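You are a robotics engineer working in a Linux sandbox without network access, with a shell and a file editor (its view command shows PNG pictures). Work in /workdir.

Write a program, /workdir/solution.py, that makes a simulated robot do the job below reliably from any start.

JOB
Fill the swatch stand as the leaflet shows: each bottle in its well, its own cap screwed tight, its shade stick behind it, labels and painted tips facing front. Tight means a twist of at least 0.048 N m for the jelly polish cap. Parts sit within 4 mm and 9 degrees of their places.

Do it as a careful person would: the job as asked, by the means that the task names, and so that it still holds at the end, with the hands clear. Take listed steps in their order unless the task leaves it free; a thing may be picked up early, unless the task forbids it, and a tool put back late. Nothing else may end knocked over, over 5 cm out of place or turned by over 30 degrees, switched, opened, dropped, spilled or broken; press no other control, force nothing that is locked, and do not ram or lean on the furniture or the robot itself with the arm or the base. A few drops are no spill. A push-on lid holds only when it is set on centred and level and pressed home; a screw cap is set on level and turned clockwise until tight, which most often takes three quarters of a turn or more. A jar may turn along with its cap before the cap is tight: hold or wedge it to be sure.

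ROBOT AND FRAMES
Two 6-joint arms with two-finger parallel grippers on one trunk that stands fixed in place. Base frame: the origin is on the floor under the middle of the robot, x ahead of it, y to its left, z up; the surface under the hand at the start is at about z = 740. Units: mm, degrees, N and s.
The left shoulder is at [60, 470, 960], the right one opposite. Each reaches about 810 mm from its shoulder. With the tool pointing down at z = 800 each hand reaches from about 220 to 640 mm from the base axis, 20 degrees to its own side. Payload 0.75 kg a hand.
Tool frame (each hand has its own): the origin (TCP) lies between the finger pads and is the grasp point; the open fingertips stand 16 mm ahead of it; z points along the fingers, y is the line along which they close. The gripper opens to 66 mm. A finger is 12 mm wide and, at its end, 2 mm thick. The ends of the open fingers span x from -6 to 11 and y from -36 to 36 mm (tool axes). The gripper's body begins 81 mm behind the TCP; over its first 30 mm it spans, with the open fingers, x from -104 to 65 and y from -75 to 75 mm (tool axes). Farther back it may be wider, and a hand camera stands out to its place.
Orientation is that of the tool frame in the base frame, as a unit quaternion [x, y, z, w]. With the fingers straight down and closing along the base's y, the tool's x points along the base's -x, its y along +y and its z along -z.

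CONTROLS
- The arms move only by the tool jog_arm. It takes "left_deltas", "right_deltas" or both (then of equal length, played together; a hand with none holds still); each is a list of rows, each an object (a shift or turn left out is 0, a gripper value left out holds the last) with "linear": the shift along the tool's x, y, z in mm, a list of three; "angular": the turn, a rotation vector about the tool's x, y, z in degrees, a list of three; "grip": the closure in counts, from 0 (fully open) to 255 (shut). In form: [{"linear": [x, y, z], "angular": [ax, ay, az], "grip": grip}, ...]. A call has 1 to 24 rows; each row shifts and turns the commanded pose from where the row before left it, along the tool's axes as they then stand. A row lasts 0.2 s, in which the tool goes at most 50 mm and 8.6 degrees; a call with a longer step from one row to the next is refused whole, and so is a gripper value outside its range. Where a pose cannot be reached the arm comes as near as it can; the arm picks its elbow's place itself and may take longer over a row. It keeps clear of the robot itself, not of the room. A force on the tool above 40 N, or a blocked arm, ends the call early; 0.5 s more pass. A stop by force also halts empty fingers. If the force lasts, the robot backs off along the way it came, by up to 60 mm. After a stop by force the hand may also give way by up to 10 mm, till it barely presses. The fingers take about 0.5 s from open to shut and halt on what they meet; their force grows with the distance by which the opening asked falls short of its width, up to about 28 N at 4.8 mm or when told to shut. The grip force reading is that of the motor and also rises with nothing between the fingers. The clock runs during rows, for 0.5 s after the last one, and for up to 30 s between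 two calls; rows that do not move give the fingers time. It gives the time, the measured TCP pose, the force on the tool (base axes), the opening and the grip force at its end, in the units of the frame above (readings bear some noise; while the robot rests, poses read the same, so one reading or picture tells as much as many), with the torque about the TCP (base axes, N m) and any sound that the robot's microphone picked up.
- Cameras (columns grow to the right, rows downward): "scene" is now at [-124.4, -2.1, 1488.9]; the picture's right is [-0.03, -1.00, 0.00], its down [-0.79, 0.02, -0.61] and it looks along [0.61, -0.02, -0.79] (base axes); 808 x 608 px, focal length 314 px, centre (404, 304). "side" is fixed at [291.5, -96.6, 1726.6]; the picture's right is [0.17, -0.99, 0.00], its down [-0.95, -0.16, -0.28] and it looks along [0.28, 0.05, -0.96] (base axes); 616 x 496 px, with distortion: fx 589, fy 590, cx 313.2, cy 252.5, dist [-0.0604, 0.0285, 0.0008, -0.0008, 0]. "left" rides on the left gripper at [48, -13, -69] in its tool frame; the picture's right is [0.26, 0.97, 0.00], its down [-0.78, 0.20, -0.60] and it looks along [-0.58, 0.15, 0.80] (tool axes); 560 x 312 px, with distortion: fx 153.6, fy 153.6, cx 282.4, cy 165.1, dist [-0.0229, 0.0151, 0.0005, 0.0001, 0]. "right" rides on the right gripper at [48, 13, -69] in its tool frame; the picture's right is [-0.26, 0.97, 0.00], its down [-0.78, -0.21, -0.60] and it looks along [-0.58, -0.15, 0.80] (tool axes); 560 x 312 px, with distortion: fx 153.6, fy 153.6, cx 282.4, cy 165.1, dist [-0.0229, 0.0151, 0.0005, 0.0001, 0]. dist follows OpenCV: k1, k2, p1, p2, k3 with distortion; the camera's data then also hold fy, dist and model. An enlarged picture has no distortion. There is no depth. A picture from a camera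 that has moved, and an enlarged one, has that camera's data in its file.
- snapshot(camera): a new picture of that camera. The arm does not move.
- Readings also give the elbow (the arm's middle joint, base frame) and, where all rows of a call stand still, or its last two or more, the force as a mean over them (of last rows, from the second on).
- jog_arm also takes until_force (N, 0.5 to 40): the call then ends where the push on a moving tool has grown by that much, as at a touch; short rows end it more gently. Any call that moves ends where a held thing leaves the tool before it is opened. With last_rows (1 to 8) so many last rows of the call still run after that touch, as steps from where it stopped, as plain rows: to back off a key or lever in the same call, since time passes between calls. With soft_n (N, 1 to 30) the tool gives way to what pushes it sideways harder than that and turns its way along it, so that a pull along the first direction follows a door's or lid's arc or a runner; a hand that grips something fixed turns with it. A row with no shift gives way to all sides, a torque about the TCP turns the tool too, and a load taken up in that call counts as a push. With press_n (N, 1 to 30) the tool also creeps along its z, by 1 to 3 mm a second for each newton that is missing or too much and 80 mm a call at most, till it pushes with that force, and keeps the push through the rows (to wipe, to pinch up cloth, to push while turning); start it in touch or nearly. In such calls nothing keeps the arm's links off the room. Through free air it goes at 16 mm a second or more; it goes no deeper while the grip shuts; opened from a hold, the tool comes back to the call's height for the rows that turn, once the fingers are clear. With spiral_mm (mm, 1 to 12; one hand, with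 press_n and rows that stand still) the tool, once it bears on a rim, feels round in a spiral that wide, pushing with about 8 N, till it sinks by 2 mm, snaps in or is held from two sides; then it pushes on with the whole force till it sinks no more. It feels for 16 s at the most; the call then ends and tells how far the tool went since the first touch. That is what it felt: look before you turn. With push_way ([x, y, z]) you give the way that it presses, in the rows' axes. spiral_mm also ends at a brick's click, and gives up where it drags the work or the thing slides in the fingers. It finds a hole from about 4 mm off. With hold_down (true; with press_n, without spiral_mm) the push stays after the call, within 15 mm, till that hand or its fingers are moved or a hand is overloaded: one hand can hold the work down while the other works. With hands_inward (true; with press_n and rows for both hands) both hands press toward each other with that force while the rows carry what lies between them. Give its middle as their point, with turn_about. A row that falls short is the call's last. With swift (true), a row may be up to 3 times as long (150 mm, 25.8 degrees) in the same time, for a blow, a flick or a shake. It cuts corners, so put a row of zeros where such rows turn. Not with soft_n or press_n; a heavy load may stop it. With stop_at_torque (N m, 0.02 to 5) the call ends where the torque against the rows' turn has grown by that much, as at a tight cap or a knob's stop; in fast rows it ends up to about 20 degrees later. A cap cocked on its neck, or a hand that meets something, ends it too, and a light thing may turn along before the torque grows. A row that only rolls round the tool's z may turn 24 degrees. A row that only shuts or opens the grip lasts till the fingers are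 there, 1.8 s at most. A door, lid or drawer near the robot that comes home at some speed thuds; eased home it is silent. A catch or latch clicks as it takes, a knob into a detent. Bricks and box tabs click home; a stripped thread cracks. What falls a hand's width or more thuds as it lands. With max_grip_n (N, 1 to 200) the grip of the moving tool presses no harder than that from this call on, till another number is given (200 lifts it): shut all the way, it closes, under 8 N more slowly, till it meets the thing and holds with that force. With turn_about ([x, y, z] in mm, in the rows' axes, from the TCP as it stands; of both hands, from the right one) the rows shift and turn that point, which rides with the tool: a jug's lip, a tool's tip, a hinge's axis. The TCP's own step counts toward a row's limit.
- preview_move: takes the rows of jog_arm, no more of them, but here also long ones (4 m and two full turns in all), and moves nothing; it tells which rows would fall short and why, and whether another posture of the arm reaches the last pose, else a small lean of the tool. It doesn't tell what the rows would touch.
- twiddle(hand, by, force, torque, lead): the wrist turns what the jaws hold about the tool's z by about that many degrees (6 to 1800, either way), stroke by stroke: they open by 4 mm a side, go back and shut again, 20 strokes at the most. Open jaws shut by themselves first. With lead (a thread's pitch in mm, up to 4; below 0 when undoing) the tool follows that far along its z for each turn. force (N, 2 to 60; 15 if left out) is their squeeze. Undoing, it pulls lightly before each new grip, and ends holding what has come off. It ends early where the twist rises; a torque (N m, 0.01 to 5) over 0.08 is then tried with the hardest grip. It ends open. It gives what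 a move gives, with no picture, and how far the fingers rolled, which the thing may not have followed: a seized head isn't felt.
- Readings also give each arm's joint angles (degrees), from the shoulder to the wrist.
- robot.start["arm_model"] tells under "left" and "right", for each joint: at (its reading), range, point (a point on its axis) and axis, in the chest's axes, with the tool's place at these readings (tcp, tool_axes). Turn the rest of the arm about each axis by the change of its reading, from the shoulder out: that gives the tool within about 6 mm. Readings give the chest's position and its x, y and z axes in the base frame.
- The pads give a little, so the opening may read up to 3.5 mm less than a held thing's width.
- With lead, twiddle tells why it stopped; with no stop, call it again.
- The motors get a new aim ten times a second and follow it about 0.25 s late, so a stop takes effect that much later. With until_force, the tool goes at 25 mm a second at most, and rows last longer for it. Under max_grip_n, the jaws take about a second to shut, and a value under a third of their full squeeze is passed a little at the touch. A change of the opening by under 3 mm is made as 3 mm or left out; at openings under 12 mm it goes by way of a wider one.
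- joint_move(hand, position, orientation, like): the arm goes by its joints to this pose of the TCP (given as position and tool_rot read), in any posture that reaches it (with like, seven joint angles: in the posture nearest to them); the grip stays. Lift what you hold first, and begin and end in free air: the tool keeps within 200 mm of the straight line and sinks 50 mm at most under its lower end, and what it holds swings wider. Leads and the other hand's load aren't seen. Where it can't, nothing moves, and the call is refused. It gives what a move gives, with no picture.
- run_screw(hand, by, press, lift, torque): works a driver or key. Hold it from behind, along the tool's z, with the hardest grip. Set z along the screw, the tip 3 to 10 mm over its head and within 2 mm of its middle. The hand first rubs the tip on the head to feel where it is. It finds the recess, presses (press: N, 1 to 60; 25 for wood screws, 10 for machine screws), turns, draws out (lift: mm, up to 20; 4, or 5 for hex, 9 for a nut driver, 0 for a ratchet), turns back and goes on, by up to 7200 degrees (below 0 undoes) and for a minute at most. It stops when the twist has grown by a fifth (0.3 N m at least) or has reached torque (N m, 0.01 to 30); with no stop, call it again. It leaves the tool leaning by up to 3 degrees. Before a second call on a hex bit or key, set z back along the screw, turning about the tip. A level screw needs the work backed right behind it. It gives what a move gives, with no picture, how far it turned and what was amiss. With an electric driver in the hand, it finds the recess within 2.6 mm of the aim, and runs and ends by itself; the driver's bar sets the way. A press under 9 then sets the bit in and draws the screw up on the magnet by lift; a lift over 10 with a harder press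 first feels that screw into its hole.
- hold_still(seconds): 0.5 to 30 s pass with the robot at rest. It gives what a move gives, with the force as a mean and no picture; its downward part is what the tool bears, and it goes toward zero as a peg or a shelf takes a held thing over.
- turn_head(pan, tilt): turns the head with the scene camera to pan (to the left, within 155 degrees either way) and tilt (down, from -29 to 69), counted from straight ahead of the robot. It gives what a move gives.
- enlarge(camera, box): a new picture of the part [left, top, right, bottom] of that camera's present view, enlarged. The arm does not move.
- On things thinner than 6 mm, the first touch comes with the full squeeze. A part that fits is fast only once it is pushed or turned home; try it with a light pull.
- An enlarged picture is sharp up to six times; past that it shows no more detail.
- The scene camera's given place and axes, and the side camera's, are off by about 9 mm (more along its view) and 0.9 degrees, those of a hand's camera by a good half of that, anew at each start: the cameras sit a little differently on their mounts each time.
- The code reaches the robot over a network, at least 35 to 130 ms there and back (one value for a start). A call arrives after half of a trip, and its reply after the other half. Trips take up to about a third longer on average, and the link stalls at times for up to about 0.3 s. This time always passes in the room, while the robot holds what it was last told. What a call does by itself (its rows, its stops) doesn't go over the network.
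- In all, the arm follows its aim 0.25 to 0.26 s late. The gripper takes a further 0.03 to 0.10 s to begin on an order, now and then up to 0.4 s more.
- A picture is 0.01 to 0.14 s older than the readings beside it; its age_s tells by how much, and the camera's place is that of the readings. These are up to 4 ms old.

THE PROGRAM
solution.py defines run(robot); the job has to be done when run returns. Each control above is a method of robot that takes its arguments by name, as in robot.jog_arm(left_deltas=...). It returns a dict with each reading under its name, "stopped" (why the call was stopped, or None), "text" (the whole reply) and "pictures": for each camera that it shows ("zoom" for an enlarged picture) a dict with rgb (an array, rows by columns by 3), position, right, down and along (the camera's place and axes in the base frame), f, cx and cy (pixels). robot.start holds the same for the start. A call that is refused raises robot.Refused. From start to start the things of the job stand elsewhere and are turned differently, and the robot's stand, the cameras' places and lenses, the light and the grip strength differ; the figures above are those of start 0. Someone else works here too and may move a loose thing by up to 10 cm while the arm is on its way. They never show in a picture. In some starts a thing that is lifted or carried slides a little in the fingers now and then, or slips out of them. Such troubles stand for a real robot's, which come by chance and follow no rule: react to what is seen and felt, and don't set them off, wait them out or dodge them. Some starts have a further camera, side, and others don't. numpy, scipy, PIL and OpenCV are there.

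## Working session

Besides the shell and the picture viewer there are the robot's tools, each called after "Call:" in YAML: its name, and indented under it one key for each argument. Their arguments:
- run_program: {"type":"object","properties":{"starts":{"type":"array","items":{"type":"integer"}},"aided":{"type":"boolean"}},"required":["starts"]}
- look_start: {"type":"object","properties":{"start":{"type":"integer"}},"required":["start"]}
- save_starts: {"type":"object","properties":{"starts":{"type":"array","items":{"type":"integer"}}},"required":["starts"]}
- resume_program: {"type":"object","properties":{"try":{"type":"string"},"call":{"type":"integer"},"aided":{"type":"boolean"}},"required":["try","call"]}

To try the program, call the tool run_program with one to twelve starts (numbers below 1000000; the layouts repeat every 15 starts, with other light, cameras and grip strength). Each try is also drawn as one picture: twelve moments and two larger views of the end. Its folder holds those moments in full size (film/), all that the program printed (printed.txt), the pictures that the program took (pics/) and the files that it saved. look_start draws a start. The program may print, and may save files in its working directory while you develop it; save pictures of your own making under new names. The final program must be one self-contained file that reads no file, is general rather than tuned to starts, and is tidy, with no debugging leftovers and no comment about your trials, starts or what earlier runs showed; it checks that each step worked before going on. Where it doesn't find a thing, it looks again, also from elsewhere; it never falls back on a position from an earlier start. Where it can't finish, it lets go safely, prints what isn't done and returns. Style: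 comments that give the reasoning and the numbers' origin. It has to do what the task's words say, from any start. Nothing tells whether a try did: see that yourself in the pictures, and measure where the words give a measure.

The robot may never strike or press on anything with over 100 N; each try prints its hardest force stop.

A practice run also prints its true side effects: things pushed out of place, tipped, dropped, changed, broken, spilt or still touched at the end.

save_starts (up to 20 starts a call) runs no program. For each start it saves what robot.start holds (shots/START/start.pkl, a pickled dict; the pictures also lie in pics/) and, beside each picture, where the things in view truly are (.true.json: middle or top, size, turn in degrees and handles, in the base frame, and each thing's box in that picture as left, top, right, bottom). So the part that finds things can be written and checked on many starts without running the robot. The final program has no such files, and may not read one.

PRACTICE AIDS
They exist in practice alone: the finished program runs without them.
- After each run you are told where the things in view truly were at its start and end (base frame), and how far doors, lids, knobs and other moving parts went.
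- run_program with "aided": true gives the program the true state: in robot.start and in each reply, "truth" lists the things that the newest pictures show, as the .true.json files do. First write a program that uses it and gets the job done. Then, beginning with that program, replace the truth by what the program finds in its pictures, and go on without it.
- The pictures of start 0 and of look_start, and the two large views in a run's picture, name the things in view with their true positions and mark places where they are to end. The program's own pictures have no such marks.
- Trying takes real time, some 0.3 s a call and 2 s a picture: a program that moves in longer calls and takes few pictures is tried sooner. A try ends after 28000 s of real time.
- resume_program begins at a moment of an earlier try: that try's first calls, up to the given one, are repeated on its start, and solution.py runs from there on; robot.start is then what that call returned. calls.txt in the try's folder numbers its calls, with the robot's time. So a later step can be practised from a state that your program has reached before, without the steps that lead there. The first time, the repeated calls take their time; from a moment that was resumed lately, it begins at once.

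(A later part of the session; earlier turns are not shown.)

```bash
cd /workdir && ls && wc -l src/*.py dev/*.py && cat dev/mk.sh && cat src/a_geom.py src/b_model.py
```

```text
dev
pics
runs
shots
solution.py
src
src_old016
start0
   260 src/a_geom.py
   266 src/b_model.py
   240 src/c_vision.py
   236 src/d_arm.py
   360 src/e_world.py
    77 src/f_plan.py
   376 src/g_work.py
    38 dev/cal0.py
    75 dev/cal1.py
    98 dev/cal2.py
    47 dev/cal3.py
    19 dev/cal4.py
    28 dev/cal5.py
     8 dev/cmp.py
    38 dev/ctl0.py
   160 dev/devlib.py
    19 dev/dims.py
    52 dev/dims2.py
    28 dev/e1.py
    25 dev/e10.py
    19 dev/e11.py
     8 dev/e12.py
    54 dev/e2.py
    28 dev/e3.py
    17 dev/e4.py
    29 dev/e5.py
    26 dev/e6.py
     2 dev/e7.py
    14 dev/e8.py
    27 dev/e9.py
    39 dev/fake.py
    52 dev/fing.py
    42 dev/kin.py
    19 dev/lag.py
     7 dev/lag2.py
    23 dev/lib.py
     8 dev/mkviews.py
     8 dev/mon.py
    23 dev/p1.py
    10 dev/p2.py
     3 dev/p3.py
    27 dev/prim.py
    15 dev/q1.py
    19 dev/q2.py
    27 dev/r1.py
    13 dev/r2.py
     9 dev/r3.py
     6 dev/s0.py
    15 dev/s1.py
    21 dev/s2.py
    25 dev/s3.py
     7 dev/s3b.py
    12 dev/s4.py
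    13 dev/s5.py
    10 dev/s6.py
    12 dev/s7.py
    12 dev/t1.py
    44 dev/vis0.py
    11 dev/viz.py
    30 dev/x1.py
    39 dev/x2.py
    43 dev/x3.py
    24 dev/x4.py
    16 dev/x5.py
    18 dev/x6.py
    22 dev/x7.py
  3398 total
#!/bin/bash
# mk.sh [resume checkpoint]  -> dev build
cd /workdir; (echo "import os; os.environ['OMP_NUM_THREADS']=os.environ['OPENBLAS_NUM_THREADS']='1'"; cat src/[a-y]_*.py dev/devlib.py; echo "RESUME='$1'"; echo "cv2.setNumThreads(1)"; [ -n "$2" ] && cat dev/$2) > solution.py; python -c "compile(open('/workdir/solution.py').read(),'s','exec')"
import math
from collections import namedtuple
from functools import cached_property
from itertools import product

import cv2
import numpy as np
from scipy.ndimage import gaussian_filter1d
from scipy.spatial import ConvexHull
from scipy.spatial.distance import cdist
from scipy.spatial.transform import Rotation

# --------------------------------------------------------------------------------------
# Poses: 4 x 4 matrices, in mm and degrees
# --------------------------------------------------------------------------------------
X, Y, Z = np.eye(3)
HERE = np.eye(4)
RAD = math.pi / 180


def turn(vector):
    """The rotation matrix of a rotation vector."""
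    return cv2.Rodrigues(np.asarray(vector, float) * RAD)[0]


def turn_of(matrix):
    """The rotation vector of a rotation matrix (or of a pose)."""
    return Rotation.from_matrix(matrix[:3, :3]).as_rotvec() / RAD


def pose(rotation=np.eye(3), position=(0, 0, 0)):
    result = np.eye(4)
    result[:3, :3], result[:3, 3] = rotation, position
    return result


def shift(vector):
    return pose(position=vector)


def above(frame, height):
    return shift(height * Z) @ frame


def inverse(frame):
    return pose(frame[:3, :3].T, -frame[:3, :3].T @ frame[:3, 3])


def apply(frame, points):
    return np.asarray(points) @ frame[:3, :3].T + frame[:3, 3]


def unit(vectors):
    return vectors / (np.linalg.norm(vectors, axis=-1, keepdims=True) + 1e-12)


def motion(twist, pivot):
    """The motion that turns about pivot by twist[:3] and then shifts by twist[3:]."""
    rotation = turn(twist[:3])
    return pose(rotation, pivot + twist[3:] - rotation @ pivot)


def twist_between(start, end, point=(0, 0, 0)):
    """Turn from one pose to another, and the shift of a point that rides with them."""
    return np.r_[turn_of(end @ inverse(start)), apply(end, point) - apply(start, point)]


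def between(start, end, share):
    return motion(share * twist_between(start, end), start[:3, 3]) @ start


def repivot(old, new):
    """The matrix that turns a small twist about one pivot into the same twist about another."""
    result = np.eye(6)
    result[3:, :3] = np.cross(np.eye(3), new - old).T * RAD
    return result


def spread(turns, shifts, axes=np.eye(3)):
    """The covariance of a twist, from standard deviations about and along the given axes."""
    both = np.kron(np.eye(2), axes)
    return both @ np.diag(np.r_[turns * np.ones(3), shifts * np.ones(3)] ** 2) @ both.T


def yaw_of(frame):
    return math.atan2(frame[1, 0], frame[0, 0]) / RAD


def hand_pose(position, yaw=0, tilt=0):
    """Fingers down, swung forward by tilt, then turned about the vertical by yaw."""
    return pose(turn(yaw * Z) @ turn((180 - tilt) * Y), position)


# --------------------------------------------------------------------------------------
# Shapes: everything is made of convex solids
# --------------------------------------------------------------------------------------
class Solid:
    """A convex solid, with its planes and with marks along its edges.

    step is the way in which the colour changes from the solid to what lies beside it in a
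    picture (zero where that isn't known).
    """

    def __init__(self, corners, step=(0, 0, 0), spacing=1.5):
        self.corners = np.array(corners, float)
        self.step = unit(np.array(step, float))
        hull = ConvexHull(self.corners)
        self.planes = np.unique(hull.equations.round(4), axis=0)
        self.middle = (self.corners.min(0) + self.corners.max(0)) / 2
        self.radius = np.linalg.norm(self.corners - self.middle, axis=1).max()
        marks, left_over = [], spacing / 2
        for face, others in enumerate(hull.neighbors):
            for k, other in enumerate(others):
                normals = hull.equations[[face, other], :3]
                if other > face and normals[0] @ normals[1] < 0.9999:
                    a, b = self.corners[np.delete(hull.simplices[face], k)]
                    length = np.linalg.norm(b - a)
                    marks += [[a + (b - a) * s / length, (b - a) / length, *normals]
                              for s in np.arange(left_over, length, spacing)]
                    left_over = (left_over - length) % spacing
        self.marks = np.array(marks)    # point, direction and the two faces' normals
        self.points = np.vstack([self.corners, self.marks[::math.ceil(4 / spacing), 0]])

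    def outline(self, eye):
        """The marks that lie on the outline as seen from eye: point, direction, outward."""
        facing = ((self.marks[:, :1] - eye) * self.marks[:, 2:]).sum(2)
        marks = self.marks[facing[:, 0] * facing[:, 1] < 0]
        return np.stack([marks[:, 0], marks[:, 1], unit(marks[:, 2] + marks[:, 3]),
                         np.tile(self.step, (len(marks), 1))], 1)

    def distance(self, points):
        """How far the points lie outside (never more than the true distance)."""
        return (points @ self.planes[:, :3].T + self.planes[:, 3]).max(-1)

    def hides(self, eye, points, reach=1.0):
        """Whether the sight lines to the points, lengthened by reach, cut the solid."""
        near = self.planes[:, :3] @ eye + self.planes[:, 3] + 0.1
        rate = (points - eye) @ self.planes[:, :3].T
        rate[abs(rate) < 1e-9] = 1e-9
        crossing = -near / rate
        return (np.where(rate < 0, crossing, 0).max(1).clip(0)
                < np.where(rate > 0, crossing, reach).min(1).clip(None, reach))


def box(xs, ys, zs, **more):
    return Solid([(x, y, z) for x in xs for y in ys for z in zs], **more)


def ring(radius, z, sides=24):
    angles = np.arange(sides) * 2 * math.pi / sides
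    return np.c_[radius * np.cos(angles), radius * np.sin(angles), np.full(sides, z)]


def rounded(half_x, half_y, radius, z):
    """The corners of a level rectangle with rounded corners."""
    angles = np.linspace(0, math.pi / 2, 4)
    return np.array([(sx * (half_x - radius + radius * math.cos(a)),
                      sy * (half_y - radius + radius * math.sin(a)), z)
                     for sx in (1, -1) for sy in (1, -1) for a in angles])


def grid(xs, ys, zs):
    return np.array(list(product(xs, ys, zs)), float)


def gap(movers, fixed, least=25):
    """The least distance between two lists of (solid, pose); below zero where they overlap."""
    middles = np.array([apply(frame, solid.middle) for solid, frame in fixed])
    radii = np.array([solid.radius for solid, _ in fixed])
    for solid, frame in movers:
        apart = np.linalg.norm(middles - apply(frame, solid.middle), axis=1) - radii - solid.radius
        for k in np.flatnonzero(apart < least):
            other, relative = fixed[k][0], inverse(fixed[k][1]) @ frame
            distance = other.distance(apply(relative, solid.points)).min()
            if distance < least + 20:       # else no edge of the other can come nearer
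                least = min(least, distance, solid.distance(apply(inverse(relative), other.points)).min())
    return least


# --------------------------------------------------------------------------------------
# Bodies: everything whose pose is learnt from pictures
# --------------------------------------------------------------------------------------
class Belief:
    """The poses of all bodies and the covariance of all their errors, as one Kalman filter.

    A picture only shows how a body lies to a camera. Whether it was the body, the hand or the
    arm's joints that were off is decided by how sure each of them was.
    """
    pose = HERE     # it bears the bodies that stand on their own

    def __init__(self):
        self.belief, self.bodies, self.doubt = self, [], np.zeros((0, 0))

    def rates(self, pivot):
        return np.zeros((6, len(self.doubt)))

    def refresh(self):
        for body in self.bodies:
            body.refresh()

    def correct(self, change):
        for body in self.bodies:
            body.correct(change[body.span])
        self.refresh()

    def save(self):
        return self.doubt.copy(), [(body.bearer, body.place) for body in self.bodies]

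    def restore(self, saved):
        self.doubt = saved[0].copy()
        for body, state in zip(self.bodies, saved[1]):
            body.bearer, body.place = state
        self.refresh()


class Body:
    """It rides at a place on its bearer, and has six of the belief's unknowns: a twist in its own
    frame. Without a bearer its pose is not known."""
    solids, middle = [], np.zeros(3)

    def __init__(self, bearer, place=HERE):
        self.belief, self.bearer, self.place = bearer.belief, bearer, place
        self.span = slice(len(self.belief.doubt), len(self.belief.doubt) + 6)
        self.belief.doubt = np.pad(self.belief.doubt, (0, 6))
        self.belief.bodies.append(self)
        self.refresh()

    @property
    def shapes(self):
        return [(solid, self.pose) for solid in self.solids] if self.bearer else []

    def refresh(self):
        self.pose = self.bearer.pose @ self.place if self.bearer else None

    def correct(self, change):
        self.place = self.place @ pose(turn(change[:3]), change[3:])

    def own_rates(self, pivot):
        return repivot(self.pose[:3, 3], pivot) @ np.kron(np.eye(2), self.pose[:3, :3])

    def rates(self, pivot):
        """Its twist about pivot for a unit change of each of the belief's unknowns."""
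        rates = self.bearer.rates(pivot)
        rates[:, self.span] = self.own_rates(pivot)
        return rates

    def loosen(self, doubt, pivot=None):
        """Add to the doubt of its place the covariance of a twist about pivot, or about its middle."""
        back = np.linalg.inv(self.own_rates(apply(self.pose, self.middle) if pivot is None else pivot))
        self.belief.doubt[self.span, self.span] += back @ doubt @ back.T

    def scale_doubt(self, factor):
        self.belief.doubt[self.span] *= factor
        self.belief.doubt[:, self.span] *= factor

    def move_to(self, bearer, frame=HERE):
        """Give it a new bearer and pose, as yet without doubt."""
        self.bearer, self.place = bearer, inverse(bearer.pose) @ frame if bearer else HERE
        self.scale_doubt(0)
        self.belief.refresh()


# --------------------------------------------------------------------------------------
# The kit, measured in enlarged pictures. All work is done in the frame in which the kit is
# first seen: its origin is the middle of the row of wells on the stand's top, x points to the
# back, y to the left.
# --------------------------------------------------------------------------------------
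NAMES = ('01 Snow', '02 Coral', '03 Ice', '04 Blush', '05 Dusk', '06 Reef')
COLOURS = np.array([(235, 232, 228), (225, 100, 45), (115, 170, 220),
                    (220, 115, 160), (115, 60, 175), (25, 140, 120)], float)
# The colours less their grey. Beside a coloured part its hue fades; beside a white one any
# edge counts.
HUES = unit(COLOURS - COLOURS.mean(1, keepdims=True)) * (np.arange(6) > 0)[:, None]
LIGHTER, DARKER = np.ones(3), -np.ones(3)
TABLE_Z, MAT_Z, MAT_FRONT = -32.0, -24.0, -95.0
WELLS = [np.array([0, 46 * (2.5 - i), 0]) for i in range(6)]
SLOTS = [well + 44.7 * X for well in WELLS]
LEAFLET = box((145, 400), (-450, 450), (TABLE_Z, 330), spacing=500)     # it stands somewhere in here
PLATFORM = box((-300, 230), (-700, 700), (600, 850), spacing=500)       # the robot's, in the base frame


def patch(middle, half_x, half_y, step, spacing):
    """A flat rectangle on the stand's top."""
    return box(middle[0] + np.array([-half_x, half_x]), middle[1] + np.array([-half_y, half_y]),
               (0, 0.02), step=step, spacing=spacing)


def sliding(angle, distance):
    """The doubt of a thing that may have slid on a level top."""
    return spread((0, 0, angle), (distance, distance, 0))


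class Block(Body):
    """A box that bears things, with patches on its top. All but the table lie loose."""

    def __init__(self, bearer, solid, patches=()):
        super().__init__(bearer)
        self.solids, self.patches = [solid], list(patches)
        self.middle, self.top = solid.middle, solid.corners[:, 2].max()

    def marks(self, view, screens):
        return visible_marks(view, self.solids + self.patches, self.pose, screens)

    def is_under(self, point):
        return self.solids[0].distance(np.r_[apply(inverse(self.pose), point)[:2], self.middle[2]]) < 0


class Kit:
    def __init__(self, belief):
        self.table = Block(belief, box((-400, 400), (-900, 900), (TABLE_Z - 50, TABLE_Z), spacing=500))
        self.mat = Block(belief, box((MAT_FRONT, 124.7), (-309.7, 309.7), (TABLE_Z, MAT_Z), step=LIGHTER, spacing=6))
        bars = [patch(well - 26.2 * X, 1.75, 18.95, (50, 60, 80) - colour, 3) for well, colour in zip(WELLS, COLOURS)]
        holes = ([patch(well, 8.7, 11.75, LIGHTER, 3) for well in WELLS]
                 + [patch(slot, 1.65, 5.75, LIGHTER, 2) for slot in SLOTS])
        self.stand = Block(self.mat, box((-30.4, 60.85), (-141.8, 141.8), (MAT_Z, 0), spacing=4), bars + holes)
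        self.rack = Block(self.mat, box((-78, 7.9), (-298.2, -172.4), (MAT_Z, 5.7), step=DARKER, spacing=3))
        self.holders = [Block(self.mat, box((74.8, 96.6), (side * 178.4, side * 298), (MAT_Z, -5.2),
                                            step=DARKER, spacing=3)) for side in (1, -1)]
        self.loose = [self.mat, self.stand, self.rack] + self.holders
        self.blocks = [self.table] + self.loose

    def block_under(self, point):
        return max((block for block in self.blocks if block.is_under(point)),
                   key=lambda block: block.top, default=self.table)


# --------------------------------------------------------------------------------------
# The hand, in the tool's frame
# --------------------------------------------------------------------------------------
def finger(side, sections, **more):
    """A finger of the shut hand, from cross-sections (z, x from, x to, y from, y to)."""
    return Solid([(x, side * y, z) for z, x0, x1, y0, y1 in sections
                  for x in (x0, x1) for y in (y0, y1)], **more)


# The fingers are wedges that lean inward, so they pinch with their ends.
WEDGE = ((16, -0.3, 9.7, -0.1, 1.55), (-20, -14.1, 15.9, 3.5, 17.6))
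PINCH = np.array([4.7, 0, 16])      # the middle between their ends
FINGER_ENDS = {side: finger(side, WEDGE, step=LIGHTER, spacing=1) for side in (1, -1)}
FINGER_ROOTS = {side: finger(side, (WEDGE[1], (-45, -25, 30, 6.5, 26), (-81, -30, 32, 10, 26)), spacing=6)
                for side in (1, -1)}
PALM = [box((-30, 30), (-75, 75), (-160, -81), spacing=12),      # rail and motor
        box((34, 65), (-27, 27), (-100, -62), spacing=6),        # camera
        box((-104, -30), (-30, 30), (-150, -81), spacing=12)]    # bracket


def finger_shapes(frame, opening, *sets):
    return [(fingers[side], frame @ shift(side * opening / 2 * Y)) for fingers in sets for side in (1, -1)]


def hand_shapes(frame, opening):
    return finger_shapes(frame, opening, FINGER_ENDS, FINGER_ROOTS) + [(solid, frame) for solid in PALM]


def grasp_of(height, yaw, tilt, depth=2):
    """The tool's pose in a part's frame with the fingers' ends depth mm past the part's axis."""
    return hand_pose(height * Z, yaw, tilt) @ shift(depth * Z - PINCH)


# --------------------------------------------------------------------------------------
# The parts. A part's z runs up its axis and its front faces -x.
# --------------------------------------------------------------------------------------
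Grasp = namedtuple('Grasp', 'tool width cost final')    # final: the part can be set into its goal so


class Part(Body):
    """What each kind of part tells of itself:

    solids    its shape; the last two have its colour
    middle    its centre of mass; painted is the middle of its colour
    printed   points on its number, and the way in which that faces
    stickers  where it may be white, whichever way it is turned
    rests     the turns in which it can lie or stand on a level top, the usual one first
    seats     (block, place) of the holes in which it may stand, its goal first; play is the
              doubt of its pose in one
    grasps    with a positive tilt the camera is on the side of its foot
    entries   (a point of it, the height of the mouth that this has to enter at its goal)
    tolerance how well it is lined up over such a mouth in x and y: half of what the mouth allows
    stages    (place on the mat, cost) where it can be put down for a new grip
    lift      how far it has to rise to be well clear of a seat
    """
    spins = [HERE]      # turns that leave it as it is
    stickers = []

    def __init__(self, kit, shade):
        super().__init__(kit.table)
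        self.move_to(None)
        self.kit, self.shade, self.name = kit, shade, f'{type(self).__name__.lower()} {NAMES[shade]}'
        self.final_grip = False

    @property
    def seat_poses(self):
        return [block.pose @ place for block, place in self.seats]

    @property
    def goal(self):
        return self.seat_poses[0]

    @property
    def at_rest(self):
        return isinstance(self.bearer, Block)

    def marks(self, view, screens):
        return visible_marks(view, self.solids, self.pose, screens, True)

    def resting(self, rotation, point, over, level):
        """Its pose when it rests on a level top with a point of it over a place."""
        lowest = min((solid.corners @ rotation[2]).min() for solid in self.solids)
        return pose(rotation, np.r_[over[:2] - (rotation @ point)[:2], level - lowest])

    def fits_seat(self, frame, seat):
        """Whether a pose is one in a seat. There it can't be more than a little out of true."""
        miss = inverse(seat) @ frame
        askew = min(np.linalg.norm(turn_of(miss @ spin)) for spin in self.spins)
        return askew < 15 and np.linalg.norm(miss[:3, 3] * (1, 1, 0.6)) < 4

    def is_at(self, seat):
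        return self.at_rest and self.fits_seat(self.pose, seat)

    def lay(self, frame, slack=1.0):
        """Take it to be at rest at about this pose: in a seat, or else on whatever is under it."""
        for (block, _), seat in zip(self.seats, self.seat_poses):
            if self.fits_seat(frame, seat):
                self.move_to(block, seat)
                return self.loosen(self.play, seat[:3, 3])
        over, rotation = apply(frame, self.middle), frame[:3, :3]
        up = max(((rest @ spin[:3, :3])[2] for rest in self.rests for spin in self.spins), key=rotation[2].dot)
        level = Rotation.align_vectors([Z], [rotation @ up])[0].as_matrix() @ rotation
        block = self.kit.block_under(over)
        self.move_to(block, self.resting(level, self.middle, over, block.top))
        self.loosen(spread((0.5, 0.5, 7), (3, 3, 0.4)) * slack ** 2)


class Bottle(Part):
    """Body and neck; the origin is under its foot."""
    middle, painted, lift = 16 * Z, 18 * Z, 28
    printed = grid([-8], np.arange(-5, 5.1, 0.5), np.arange(16, 26.1, 0.5)), -X
    stickers = [box((side * 7.8, side * 8), (-7.5, 7.5), (9, 26), spacing=9) for side in (1, -1)]
    rests = [np.eye(3), turn(90 * Y), turn(-90 * Y), turn(90 * X), turn(-90 * X)]
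    play = spread((1, 1, 4), (0.7, 0.7, 0.3))
    grasps = [Grasp(grasp_of(21, yaw, tilt), 16 if yaw % 180 else 22, yaw % 180 / 60 + abs(tilt - 36) / 60,
                    yaw == 0 and 20 <= tilt <= 60)
              for yaw in (0, 90, 180, 270)
              for tilt in (-90, -70, -55, -25, 0, 12, 20, 28, 36, 44, 52, 60, 75, 90, 110)]
    entries, tolerance = [(0 * Z, 0)], np.array([0.9, 0.9])

    def __init__(self, kit, shade):
        super().__init__(kit, shade)
        levels = ((2.2, 0), (0.7, 0.9), (0, 2.6), (0, 28.3), (0.8, 30.1), (2.6, 30.9))
        body = [rounded(8 - inset, 11.1 - inset, 3.9 - 0.7 * inset, z) for inset, z in levels]
        self.solids = [Solid(np.vstack(corners), -HUES[shade])
                       for corners in (body, [ring(5.15, 30.5), ring(5.15, 39.8)])]
        self.seats = [(kit.stand, shift(WELLS[shade] - 13 * Z))]

    def stages(self, middle):
        return [(pose(turn(yaw * Z), (x, middle + y, z)), cost)
                for x, z, cost in ((-66, MAT_Z, 0), (-130, TABLE_Z, 0.6), (-180, TABLE_Z, 1))
                for y in (-120, -60, -30, 0, 30, 60, 120) for yaw in range(0, 360, 15)]


class Cap(Part):
    """Body and brush; the origin is the middle of its rim."""
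    middle, painted, lift = 15 * Z, 15 * Z, 36
    printed = grid(np.arange(-4, 4.1, 0.5), np.arange(-4, 4.1, 0.5), [34.3]), Z
    stickers = [Solid(np.vstack([ring(6.6, 34.2), ring(6.6, 34.3)]), spacing=9)]
    rests = [turn(90 * Y), turn(180 * Y)]
    spins = [pose(turn(angle * Z)) for angle in range(0, 360, 15)]
    play = spread((1.5, 1.5, 0.1), (1.2, 1.2, 1.5))
    grasps = [Grasp(grasp_of(21, 0, tilt), 16.4, abs(tilt - 32) / 60, 12 <= tilt <= 65)
              for tilt in (-90, -70, -55, 0, 12, 20, 28, 36, 44, 52, 58, 65, 75, 90, 110, 130)]
    entries, tolerance = [(-24 * Z, 27), (0 * Z, 27)], np.array([0.7, 0.7])

    def __init__(self, kit, shade, bottle):
        super().__init__(kit, shade)
        self.solids = [Solid(np.vstack(corners), -HUES[shade]) for corners in (
            [ring(8.2, 0), ring(8.2, 33.7), ring(7.6, 34.3)], [ring(1.5, 0.4, 8), ring(1.5, -24, 8)])]
        # Set on, its rim is at 22; tight, at 18.
        self.seats = [(kit.stand, shift(WELLS[shade] + 20 * Z))] + [
            (kit.rack, shift(hole)) for hole in grid((-60.5, -10.5), (-190, -235, -280), [kit.rack.top])]
        self.bottle = bottle

    @property
    def goal(self):
        """It follows the bottle's neck, since the bottle has play in its well."""
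        seat = self.seat_poses[0]
        if self.bottle.is_at(self.bottle.goal):
            seat[:2, 3] = apply(self.bottle.pose, 40 * Z)[:2]
        return seat

    def stages(self, middle):
        """It can only be laid on its side, where it may roll, so these are dear."""
        return [(self.resting(turn(yaw * Z) @ self.rests[0], self.middle, np.array([-170, middle + y]), TABLE_Z), 4)
                for y in (-150, 0, 150) for yaw in range(0, 360, 30)]


class Stick(Part):
    """A clear blade and the two halves of an arched, painted tip; the origin is under its foot."""
    middle, painted, lift = 47 * Z, 88 * Z, 28
    printed = grid([-0.7], np.arange(-4, 4.1, 0.4), np.arange(51, 63.1, 0.4)), -X
    rests = [turn(90 * Y), turn(-90 * Y)]
    play = spread((1.2, 1.5, 3), (0.6, 0.5, 0.4))
    # Held any higher, its foot is out of the camera's view.
    grasps = [Grasp(grasp_of(69, 0, tilt, 3), 10.3, abs(tilt - 40) / 40, tilt <= 68)
              for tilt in (28, 36, 44, 50, 56, 62, 68, 75)]
    entries, tolerance = [(0 * Z, 0)], np.array([0.45, 0.9])

    def __init__(self, kit, shade):
        super().__init__(kit, shade)
        # Only the foot and the tip show where it is lengthwise, so they get the most marks.
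        blade = [Solid([(x, side * y, z) for x in (-0.7, 0.7) for side in (1, -1) for y, z in edge], spacing=spacing)
                 for edge, spacing in ((((3.7, 0), (5.15, 1.6), (5.15, 5)), 0.6),
                                       (((5.15, 2), (5.15, 73.5), (2.5, 78)), 2))]
        arch = ((-1.5, -0.3, 75.9), (-1.2, 2, 76.2), (-0.1, 4.2, 77.4), (0.9, 5.45, 79.3))
        halves = [[(x + d, side * y, z) for x, y, low in arch for d in (0, 0.5) for z in (low, 100)]
                  for side in (1, -1)]
        self.solids = blade + [Solid(half, -HUES[shade], 0.8) for half in halves]
        # In the holders the sticks lean forward by their play.
        self.seats = [(kit.stand, shift(SLOTS[shade] - 18 * Z))] + [
            (holder, pose(turn(-2.3 * Y), (84.3, side * y, -21.6)))
            for holder, side in zip(kit.holders, (1, -1)) for y in (195, 238, 281)]

    def stages(self, middle):
        """It is laid face up on the mat with its upper part over the front edge, where the
        fingers can reach round it. Its centre of mass stays 11 mm inside of that edge."""
        return [(pose(turn(yaw * Z) @ self.rests[0], (MAT_FRONT, middle + y, MAT_Z + 0.7)) @ shift(-58 * Z), 0)
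                for y in range(-60, 61, 15) for yaw in (145, 155, 165, 195, 205, 215)]
```

```bash
cd /workdir && cat src/c_vision.py
```

```text
# --------------------------------------------------------------------------------------
# Seeing: the outlines of the solids are laid onto the edges in a picture
# --------------------------------------------------------------------------------------
def camera_pose(picture):
    u, _, v = np.linalg.svd(np.array([picture['right'], picture['down'], picture['along']]).T)
    return pose(u @ v, picture['position'])


class Camera(Body):
    """grey is the colour of the bare table in it, by which its cast and brightness are evened out."""
    TABLE_GREY = 150

    def __init__(self, robot, name, bearer, place):
        super().__init__(bearer, place)
        self.robot, self.name, self.grey = robot, name, self.TABLE_GREY

    def look(self, focal=0, points=None):
        """A view of that focal length round points, or a wider one if it takes that to show them."""
        whole = self.robot.start['pictures'][self.name]
        size = np.array(whole['rgb'].shape[1::-1])
        local = Z[None] if points is None else apply(inverse(self.pose), points)
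        pixels = (whole['f'] * local[:, :2] / local[:, 2:].clip(1) + (whole['cx'], whole['cy'])).clip(0, size)
        span = size / np.clip(min(focal / whole['f'], *(size / (np.ptp(pixels, axis=0) + 1))), 1, 6)
        corner = np.clip((pixels.min(0) + pixels.max(0) - span) / 2, 0, size - span)
        corners = [int(value) for value in (*corner, *(corner + span))]
        return View(self.robot.enlarge(camera=self.name, box=corners)['pictures']['zoom'], self)


class View:
    """An enlarged picture; these have no distortion. It is good for as long as its camera stays."""

    def __init__(self, picture, camera):
        self.picture, self.camera = picture, camera
        self.image = (picture['rgb'] * (camera.TABLE_GREY / camera.grey)).astype(np.float32)
        self.size = np.array(self.image.shape[1::-1])
        self.focal = picture['f']
        self.centre = np.array([picture['cx'], picture['cy']]) - 0.5    # pixel middles

    @property
    def pose(self):
        return self.camera.pose

    @property
    def pixels(self):
        return np.dstack(np.meshgrid(*map(np.arange, self.size)))

    @cached_property
    def colours(self):
        """For each pixel its chroma and its shade: 0 for grey and white, -1 for other colours."""
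        smooth = cv2.GaussianBlur(self.image, (0, 0), 0.8)
        grey = smooth.mean(2)
        chroma = np.linalg.norm(smooth - grey[..., None], axis=2)
        hues = smooth @ HUES.T.astype(np.float32)
        plain = chroma < np.maximum(0.15 * grey, 11)        # what the cast and the grain make
        return chroma, np.select([plain, hues.max(2) > 0.9 * chroma], [0, hues.argmax(2)], -1)

    def cover(self, shapes):
        """Which pixels lie within the outlines of (solid, pose) pairs."""
        mask = np.zeros(self.image.shape[:2], np.uint8)
        for solid, frame in shapes:
            corners = self.project(apply(frame, solid.corners))[0].clip(-9999, 9999)
            cv2.fillConvexPoly(mask, cv2.convexHull(corners.round().astype(np.int32)), 1)
        return mask > 0

    def project(self, points):
        """Pixels and depths of points."""
        local = (points - self.pose[:3, 3]) @ self.pose[:3, :3]
        depth = np.maximum(local[..., 2], 1e-3)
        return self.centre + self.focal * local[..., :2] / depth[..., None], depth

    def shows(self, points, border=4):
        pixels, depth = self.project(points)
        return ((pixels > border) & (pixels < self.size - 1 - border)).all(-1) & (depth > 20)

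    def on_level(self, pixels, z):
        """The points at height z that these pixels show."""
        flat = (pixels - self.centre) / self.focal
        rays = np.concatenate([flat, np.ones_like(flat[..., :1])], -1) @ self.pose[:3, :3].T
        return self.pose[:3, 3] + rays * (z - self.pose[2, 3]) / rays[..., 2:]

    def sample(self, pixels, image=None):
        image = self.image if image is None else image
        grid = pixels.reshape(len(pixels), -1, 2).astype(np.float32)
        values = cv2.remap(image, grid, None, cv2.INTER_LINEAR, borderMode=cv2.BORDER_REPLICATE)
        return values.reshape(pixels.shape[:-1] + image.shape[2:])

    def normals(self, marks):
        """Pixels of outline marks, and the outward unit normals there."""
        pixels = self.project(marks[:, 0])[0]
        along = unit(self.project(marks[:, 0] + 0.05 * marks[:, 1])[0] - pixels)
        outward = self.project(marks[:, 0] + 0.05 * marks[:, 2])[0] - pixels
        normals = along[:, ::-1] * (1, -1)
        return pixels, normals * np.sign((normals * outward).sum(1, keepdims=True))

    def edges(self, marks, radius):
        """For each mark the nearest fitting edge within radius pixels: pixel, normal, weight."""
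        pixels, normals = self.normals(marks)
        across = np.arange(-radius - 3, radius + 3.1, 0.5)
        lines = pixels[:, None] + across[:, None] * normals[:, None]
        aside = 1.5 * normals[:, None, ::-1] * (1, -1)
        profile = sum(self.sample(lines + k * aside) for k in (-1, 0, 1)) / 3
        slope = 2 * gaussian_filter1d(profile, 1.6, axis=1, order=1)
        step = marks[:, 3:]
        strength = np.where(step.any(2), (slope * step).sum(2).clip(0), np.linalg.norm(slope, axis=2))
        peaks = (strength >= np.roll(strength, 1, 1)) & (strength > np.roll(strength, -1, 1))
        merit = (np.sqrt(strength) * np.exp(-0.5 * (across / radius) ** 2)
                 * (peaks & (abs(across) <= radius)))
        best, rows = merit.argmax(1).clip(1, len(across) - 2), np.arange(len(marks))
        before, peak, after = (strength[rows, best + k] for k in (-1, 0, 1))
        vertex = (0.5 * (before - after) / np.minimum(before - 2 * peak + after, -1e-6)).clip(-1, 1)
        # The grain makes slopes of about one grey level a pixel; ten are a clear edge.
        weights = ((peak - 1.5) / 10).clip(0, 1) * (merit.max(1) > 0)
        return pixels + (across[best] + vertex / 2)[:, None] * normals, normals, weights

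    def evidence(self, marks, points, blur):
        """How well the marks lie on edges (0 to 1), for many sets of their points."""
        pixels, steps = self.project(points)[0], marks[:, 3]
        left, top = low = (pixels.min((0, 1)) - 4 * blur).clip(0, self.size - 8).astype(int)
        right, bottom = (pixels.max((0, 1)) + 4 * blur).clip(low + 8, self.size).astype(int)
        smooth = cv2.GaussianBlur(self.image[top:bottom, left:right], (0, 0), blur)
        normals, fit = self.normals(marks)[1], np.zeros(points.shape[:2])
        for step in np.unique(steps, axis=0):
            chosen = (steps == step).all(1)
            channel = smooth @ (step if step.any() else unit(LIGHTER)).astype(np.float32)
            across, down = (cv2.Sobel(channel, -1, *order, scale=blur / 8) for order in ((1, 0), (0, 1)))
            slopes = np.dstack([across, down]) / np.sqrt(across ** 2 + down ** 2 + 9)[..., None]
            slope = np.einsum('smk,mk->sm', self.sample(pixels[:, chosen] - low, slopes), normals[chosen])
            fit[:, chosen] = slope.clip(0) ** 2 if step.any() else 0.6 * slope ** 2
        return fit * ((pixels > 0) & (pixels < self.size)).all(-1)


def moved(frame, marks):
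    """Outline marks after a motion."""
    result = marks.copy()
    result[:, :3] = marks[:, :3] @ frame[:3, :3].T
    result[:, 0] += frame[:3, 3]
    return result


def hidden(eye, points, screens):
    """Which points are hidden from eye by any of the (solid, pose) pairs."""
    result = np.zeros(len(points), bool)
    middles = np.array([apply(frame, solid.middle) - eye for solid, frame in screens]).reshape(-1, 3)
    asides = (middles ** 2).sum(1)[:, None] - (middles @ unit(points - eye).T) ** 2
    for (solid, frame), aside in zip(screens, asides):
        near = aside < solid.radius ** 2
        if near.any():
            back = inverse(frame)
            result[near] |= solid.hides(apply(back, eye), apply(back, points[near]))
    return result


def visible_marks(view, solids, frame, screens, alike=False):
    """The outline marks that a view shows of solids at a pose. Between solids that are alike
    in colour there is no edge."""
    eye = apply(inverse(frame), view.pose[:3, 3])
    marks = [solid.outline(eye) for solid in solids]
    if alike:
        marks = [m[~np.any([other.hides(eye, m[:, 0], 9 if (other.step == solid.step).all() else 1)
                            for other in solids], 0)] for solid, m in zip(solids, marks)]
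    marks = moved(frame, np.concatenate(marks))
    marks = marks[view.shows(marks[:, 0])]
    return marks[~hidden(view.pose[:3, 3], marks[:, 0], screens)]


def pixel_rates(view, points, normals, pivot):
    """How fast points move along the normals in the picture as a twist about pivot grows."""
    pixels, depth = view.project(points)
    outward = ((pixels - view.centre) * normals).sum(1)
    rates = np.c_[view.focal * normals, -outward] / depth[:, None] @ view.pose[:3, :3].T
    return np.c_[np.cross(points - pivot, rates) * RAD, rates]


def sweep(view, marks, middle, reach):
    """The level motion that lays marks best on edges, of all within reach mm and 30 degrees."""
    marks = marks[::1 + len(marks) // 250]
    steps = np.linspace(-reach, reach, 71)
    places, best = grid(steps, steps, [0]), (-1, None)
    for yaw in range(-30, 31, 2):
        turned = motion(np.r_[yaw * Z, 0 * Z], middle)
        fits = view.evidence(moved(turned, marks), apply(turned, marks[:, 0]) + places[:, None], 2.5).mean(1)
        if fits.max() > best[0]:
            best = fits.max(), shift(places[fits.argmax()]) @ turned
    return best[1]


def rough_twist(view, marks, pivot, doubt):
    """Find the twist that lays marks on edges by drawing many and breeding from the best."""
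    random = np.random.default_rng(0)
    marks = marks[random.permutation(len(marks))[:200]]
    rates = pixel_rates(view, marks[:, 0], view.normals(marks)[1], pivot)
    stiffness, best, scatter = np.linalg.inv(doubt), np.zeros((1, 6)), doubt
    for stage in range(7):
        width = math.sqrt(np.percentile((rates @ scatter * rates).sum(1), 75))      # in pixels
        if width < 1.5:
            break
        count = int(np.clip(150 * width, 400, 800 if stage else 3000))
        twists = best[random.integers(len(best), size=count)]
        twists[len(best):] += random.multivariate_normal(
            np.zeros(6), scatter / (4 if stage else 1), count - len(best), check_valid='ignore')
        turns = Rotation.from_rotvec(-twists[:, :3] * RAD).as_matrix()
        fits = view.evidence(marks, (marks[:, 0] - pivot) @ turns + pivot + twists[:, None, 3:],
                             np.clip(width / 3, 1, 7))
        merit = min(len(marks), 100) * fits.mean(1) - 0.5 * (twists @ stiffness * twists).sum(1)
        best = twists[np.argsort(-merit)[:30]]
        scatter = np.cov(best.T) + doubt / 2000
    return best[0]


def align(view, marks_at, pivot, doubt):
    """Move a model onto the edges in a view.

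    marks_at(twist) gives the model's visible marks after a twist about pivot, whose covariance is
    doubt. Gives the twist, its new covariance and the share of the marks that then lie on edges.
    """
    twist, stiffness = np.zeros(6), np.linalg.inv(doubt)
    for radius in (None, 5, 3, 2):
        marks = marks_at(twist)
        if len(marks) < 8:
            return np.zeros(6), doubt, 0.0
        if not radius:
            twist = rough_twist(view, marks, pivot, doubt)
            continue
        unmoved = apply(inverse(motion(twist, pivot)), marks[:, 0])
        found, normals, clarity = view.edges(marks, radius)
        # Blur and the model's own faults shift all edges of a neighbourhood alike, outward or
        # inward, by about 0.3 pixels or 0.15 mm.
        bias = np.hypot(0.3, 0.15 * view.focal / view.project(marks[:, 0])[1])
        shared = np.outer(bias, bias) * np.exp(-cdist(unmoved, unmoved, 'sqeuclidean') / 400)
        for _ in range(4):
            points = apply(motion(twist, pivot), unmoved)
            rates = pixel_rates(view, points, normals, pivot + twist[3:])
            misses = ((found - view.project(points)[0]) * normals).sum(1)
            weights = clarity / (1 + (4 * misses / radius) ** 2)        # these shut out false edges
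            weighted = np.linalg.solve(shared + np.diag(1 / (weights + 1e-6)), rates).T
            covariance = np.linalg.inv(weighted @ rates + stiffness)
            twist = twist + covariance @ (weighted @ misses - stiffness @ twist)
    return twist, covariance, float(np.mean((clarity > 0.1) & (abs(misses) < 1.2)))
```

```bash
cd /workdir && cat src/d_arm.py
```

```text
# --------------------------------------------------------------------------------------
# The arm
# --------------------------------------------------------------------------------------
UPPER_ARM, ELBOW_BEND = math.hypot(60, 300), math.atan2(60, 300)
FOREARM, HAND = 300.0, 199.8        # link lengths, as in robot.start['arm_model']
# Joint ranges, a little inside of the told ones. The elbow stays off 11, where the arm is
# stretched, and the wrist's bend off zero, where its two rolls flip. A degree counts the more
# the farther it moves the hand.
LOWEST = np.array([-171, -100, 18, -171, 14, -171])
HIGHEST = np.array([171, 69, 174, 171, 120, 171])
WEIGHTS = np.array([2.5, 2.5, 0.7, 1, 1, 1])


class Trouble(Exception):
    """A step did not work out."""


def shoulder_of(side):
    return np.array([60, side * 470, 960])


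def chain(side, joints):
    """Tool pose in the base frame, and a point and the axis of each joint."""
    steps = ((-side * Z, shoulder_of(side)), (Y, (0, 0, 0)), (Y, (60, 0, 300)),
             (-side * Z, (0, 0, FOREARM)), (Y, (0, 0, 0)), (-side * Z, (0, 0, 0)))
    frame, points, axes = np.eye(4), [], []
    for (axis, offset), angle in zip(steps, joints):
        frame = frame @ pose(turn(axis * angle), offset)
        points.append(frame[:3, 3])
        axes.append(frame[:3, :3] @ axis)
    return frame @ shift(HAND * Z), np.array(points), np.array(axes)


def joints_of(side, tool):
    """The joint angles for tool poses in the base frame; out of reach, the arm is stretched."""
    x, y, z = np.moveaxis(tool[..., :3, 3] - HAND * tool[..., :3, 2] - shoulder_of(side), -1, 0)
    span = np.sqrt(x * x + y * y + z * z).clip(50, UPPER_ARM + FOREARM - 0.01)
    waist = np.arctan2(y, x)
    upper = np.arctan2(np.hypot(x, y), z) - np.arccos((UPPER_ARM ** 2 + span ** 2 - FOREARM ** 2) / (2 * UPPER_ARM * span))
    fore = upper + np.arccos((span ** 2 - UPPER_ARM ** 2 - FOREARM ** 2) / (2 * UPPER_ARM * FOREARM))
    # The tool's x and z axes as seen from the forearm give the wrist's three angles.
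    ahead, aside, up = np.moveaxis(tool[..., :3, :3], (-2, -1), (0, 1))
    ahead, aside = np.cos(waist) * ahead + np.sin(waist) * aside, np.cos(waist) * aside - np.sin(waist) * ahead
    across, along = np.cos(fore) * ahead - np.sin(fore) * up, np.sin(fore) * ahead + np.cos(fore) * up
    return np.stack([-side * waist, upper - ELBOW_BEND, fore - upper + ELBOW_BEND,
                     -side * np.arctan2(aside[2], across[2]), np.arccos(along[2].clip(-1, 1)),
                     -side * np.arctan2(along[1], -along[0])], -1) / RAD


def eased(count):
    """Shares of a way that start and stop gently."""
    shares = np.arange(1, count + 1) / count
    return shares ** 2 * (3 - 2 * shares)


def glide(start, end, count):
    return [start + share * (end - start) for share in eased(count)]


class Hand(Body):
    """Its place on the wrist is what the joints' biases leave unexplained. That changes with the
    posture, so it fades as the arm moves on."""
    DOUBT = spread(0.25, 0.9)
    middle, opening = PINCH, 66

    def marks(self, view, screens):
        marks = np.concatenate([visible_marks(view, [solid], frame, [])
                                for solid, frame in finger_shapes(self.pose, self.opening, FINGER_ENDS)])
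        return marks[apply(inverse(self.pose), marks[:, 0])[:, 2] > -19]

    def fade(self, kept):
        self.place = between(HERE, self.place, kept)
        self.scale_doubt(kept)
        self.loosen((1 - kept ** 2) * self.DOUBT)
        self.belief.refresh()


class Arm(Body):
    """One arm. As a body it is the wrist, and its place is the bias of each joint's reading.

    A joint comes to rest off its command: by a sag, and by its friction against the way in which
    it last went (both measured in free air). The commands are sent ahead by these.
    """
    SAG = np.array([0, 1.03, 0.26, 0, 0.16, 0])
    FRICTION = np.array([0.14, 0.93, 0.34, 0.16, 0.26, 0.18])
    WEIGHT = np.array([0, 0.52, 0, 0, 0, 0])                    # more of both, times the shoulder's sine
    SMALLEST = np.array([0.03, 0.03, 0.06, 0.2, 0.1, 0.3])      # steps of about 0.3 mm at the fingers
    SMOOTH = np.array([0.45, 1.2, 1.5, 1.5, 1.5, 0.1])          # over shorter ways they move in jerks

    def __init__(self, robot, belief, name):
        self.robot, self.name, self.side = robot, name, 1 if name == 'left' else -1
        self.joints, self.ways, self.surplus = np.zeros((3, 6))
        super().__init__(Body(belief), np.zeros(6))
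        self.base, self.hand = self.bearer, Hand(self)
        belief.doubt[self.span, self.span] = np.diag(np.array([0.3, 1, 1.2, 3, 2, 2.5]) ** 2)
        self.read(robot.start)
        self.hand.fade(0)
        self.aim = None                         # the commanded pose, in the base frame
        self.camera = Camera(robot, name, self.hand, inverse(self.reading) @ camera_pose(robot.start['pictures'][name]))
        self.parked = joints_of(self.side, hand_pose((300, self.side * 400, 1000)))

    def refresh(self):
        tool, self.points, self.axes = chain(self.side, self.joints + self.place)
        self.pose = self.bearer.pose @ tool

    def correct(self, change):
        self.place = self.place + change

    def own_rates(self, pivot):
        points, axes = apply(self.base.pose, self.points), self.axes @ self.base.pose[:3, :3].T
        return np.c_[axes, np.cross(axes, pivot - points) * RAD].T

    def read(self, reply):
        self.reading = pose(Rotation.from_quat(reply[self.name + '_tool_rot']).as_matrix(),
                            reply[self.name + '_position'])
        # The joints read to 0.1 degrees, which is a millimetre at the hand; the position refines them.
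        joints = np.delete(reply[self.name + '_joint angles'], 2)
        tool, points, axes = chain(self.side, joints)
        rates = np.cross(axes, tool[:3, 3] - points).T * RAD
        self.joints = joints + np.linalg.pinv(rates) @ (self.reading - tool)[:3, 3]
        self.hand.opening = reply[self.name + '_gripper_width']
        self.torque = np.array(reply[self.name + '_wrist_torque'])
        self.belief.refresh()

    @property
    def tool(self):
        return self.hand.pose

    @property
    def load(self):
        return next((body for body in self.belief.bodies if body.bearer is self.hand and body.solids), None)

    def tool_at(self, joints):
        return self.base.pose @ chain(self.side, joints + self.place)[0] @ self.hand.place

    def joints_for(self, tool):
        return joints_of(self.side, inverse(self.base.pose) @ tool @ inverse(self.hand.place)) - self.place

    def reserve(self, tool):
        """How far all joints stay within their ranges at tool poses."""
        joints = self.joints_for(tool)
        return (WEIGHTS * np.minimum(joints - LOWEST, HIGHEST - joints)).min(-1)

    # ---- moving
    def wake(self):
        """Go to the parked pose by joint_move, since only then the commanded pose is known."""
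        self.aim = hand_pose((300, self.side * 400, 1000))
        self.read(self.robot.joint_move(hand=self.name, position=self.aim[:3, 3].tolist(), orientation=[0, 1, 0, 0],
                                        like=np.insert(self.parked, 2, 0).tolist()))
        self.hand.fade(0)

    def rows_to(self, aim):
        """Rows that take the command to aim, within a row's limits of 50 mm and 8.6 degrees. They
        are rounded as the robot rounds them, or the command would drift off unnoticed."""
        twist, rows = twist_between(self.aim, aim), []
        count = math.ceil(max(np.linalg.norm(twist[:3]) / 8, np.linalg.norm(twist[3:]) / 48, 1e-6))
        for k in range(count):
            step = inverse(self.aim) @ between(self.aim, aim, 1 / (count - k))
            linear, angular = step[:3, 3].round(1), turn_of(step).round(2)
            self.aim = self.aim @ pose(turn(angular), linear)
            rows.append({'linear': linear.tolist(), 'angular': angular.tolist()})
        return rows

    def jog(self, rows, **options):
        for first in range(0, len(rows), 24):
            before = self.joints
            reply = self.robot.jog_arm(**{self.name + '_deltas': rows[first:first + 24]}, **options)
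            self.read(reply)
            self.hand.fade(math.exp(-0.03 - np.linalg.norm(self.joints - before) / 60))
            if reply['stopped']:
                self.aim, self.surplus = self.reading, np.zeros(6)
                raise Trouble(f'the {self.name} arm was {reply["stopped"]}')

    def command_for(self, joints):
        weight = self.WEIGHT * math.sin(joints[1] * RAD)
        return joints - self.SAG - 2 * weight + self.ways * (self.FRICTION + weight) + self.surplus

    def follow(self, path):
        """Go through joint angles, a row for each."""
        rows, passed = [], self.joints
        for joints in np.clip(path, LOWEST - 2, HIGHEST):
            moving = abs(joints - passed) > self.SMALLEST
            self.ways, passed = np.where(moving, np.sign(joints - passed), self.ways), np.where(moving, joints, passed)
            rows += self.rows_to(chain(self.side, self.command_for(joints))[0])
        self.jog(rows + [{}])

    def swing(self, *stops):
        """Go from one set of joint angles to the next, at up to 150 mm and 35 degrees a second."""
        path, self.surplus = [self.joints], np.zeros(6)
        for joints in stops:
            distance = np.linalg.norm(twist_between(self.tool_at(path[-1]), self.tool_at(joints))[3:])
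            path += glide(path[-1], joints, 2 + int(max(distance / 20, abs(joints - path[-1]).max() / 4.5)))
        self.follow(path[1:])

    def straight(self, start, end, stride):
        """The joint angles along a straight way between tool poses, about stride mm apart."""
        twist = twist_between(start, end)
        count = 2 + int(max(np.linalg.norm(twist[3:]) / stride, np.linalg.norm(twist[:3]) / 4))
        return [self.joints_for(between(start, end, share)) for share in eased(count)]

    def line(self, tool, stride=6.0):
        self.follow(self.straight(self.tool, tool, stride))

    def run_up(self, tool, point, away):
        """Come to a pose from a start that lies away from it, to within a millimetre. For that all
        joints have to run a fair way; so the start is also turned a little about a point of the hand.
        Half of what a joint then misses by is made up for from there on."""
        end, pivot = self.joints_for(tool).clip(LOWEST, HIGHEST), apply(tool, point)
        turns = grid(range(-6, 7, 2), (-3, -1.5, 0, 1.5, 3), [0])[:, :2] @ np.array([Z, tool[:3, 1]])
        starts = np.array([motion(np.r_[turned, away], pivot) @ tool for turned in turns])
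        merits = ((abs(self.joints_for(starts) - end) / self.SMOOTH).clip(0, 1).sum(1)
                  - 0.05 * np.linalg.norm(turns, axis=1) + self.reserve(starts).clip(None, 0))
        path = self.straight(self.tool, starts[merits.argmax()], 7)
        self.follow(path + path[-1:] + glide(path[-1], end, 4 + int(np.linalg.norm(away) / 6)))
        self.surplus = (self.surplus + (end - self.joints) / 2).clip(-1, 1)

    def settle(self, tool, point, away, tolerance, tries=3):
        """Run up till a point of the hand is within tolerance of its place, along x, y and z."""
        for _ in range(tries):
            self.run_up(tool, point, away)
            if np.linalg.norm(twist_between(self.tool, tool, point)[3:] / tolerance) < 1:
                break

    def sink(self, point, depth):
        """Lower a point by the shoulder alone; that leaves the other joints where they were set."""
        rate = self.own_rates(point)[5, 1]
        self.follow(glide(self.joints, self.joints - np.eye(6)[1] * depth / rate, 4))

    def open_to(self, width):
        if abs(width - self.hand.opening) > 2:
            self.jog([{'grip': round(255 * (1 - min(width, 66) / 66))}])

    def shut(self, force):
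        self.jog([{'grip': 255}], max_grip_n=force)
```

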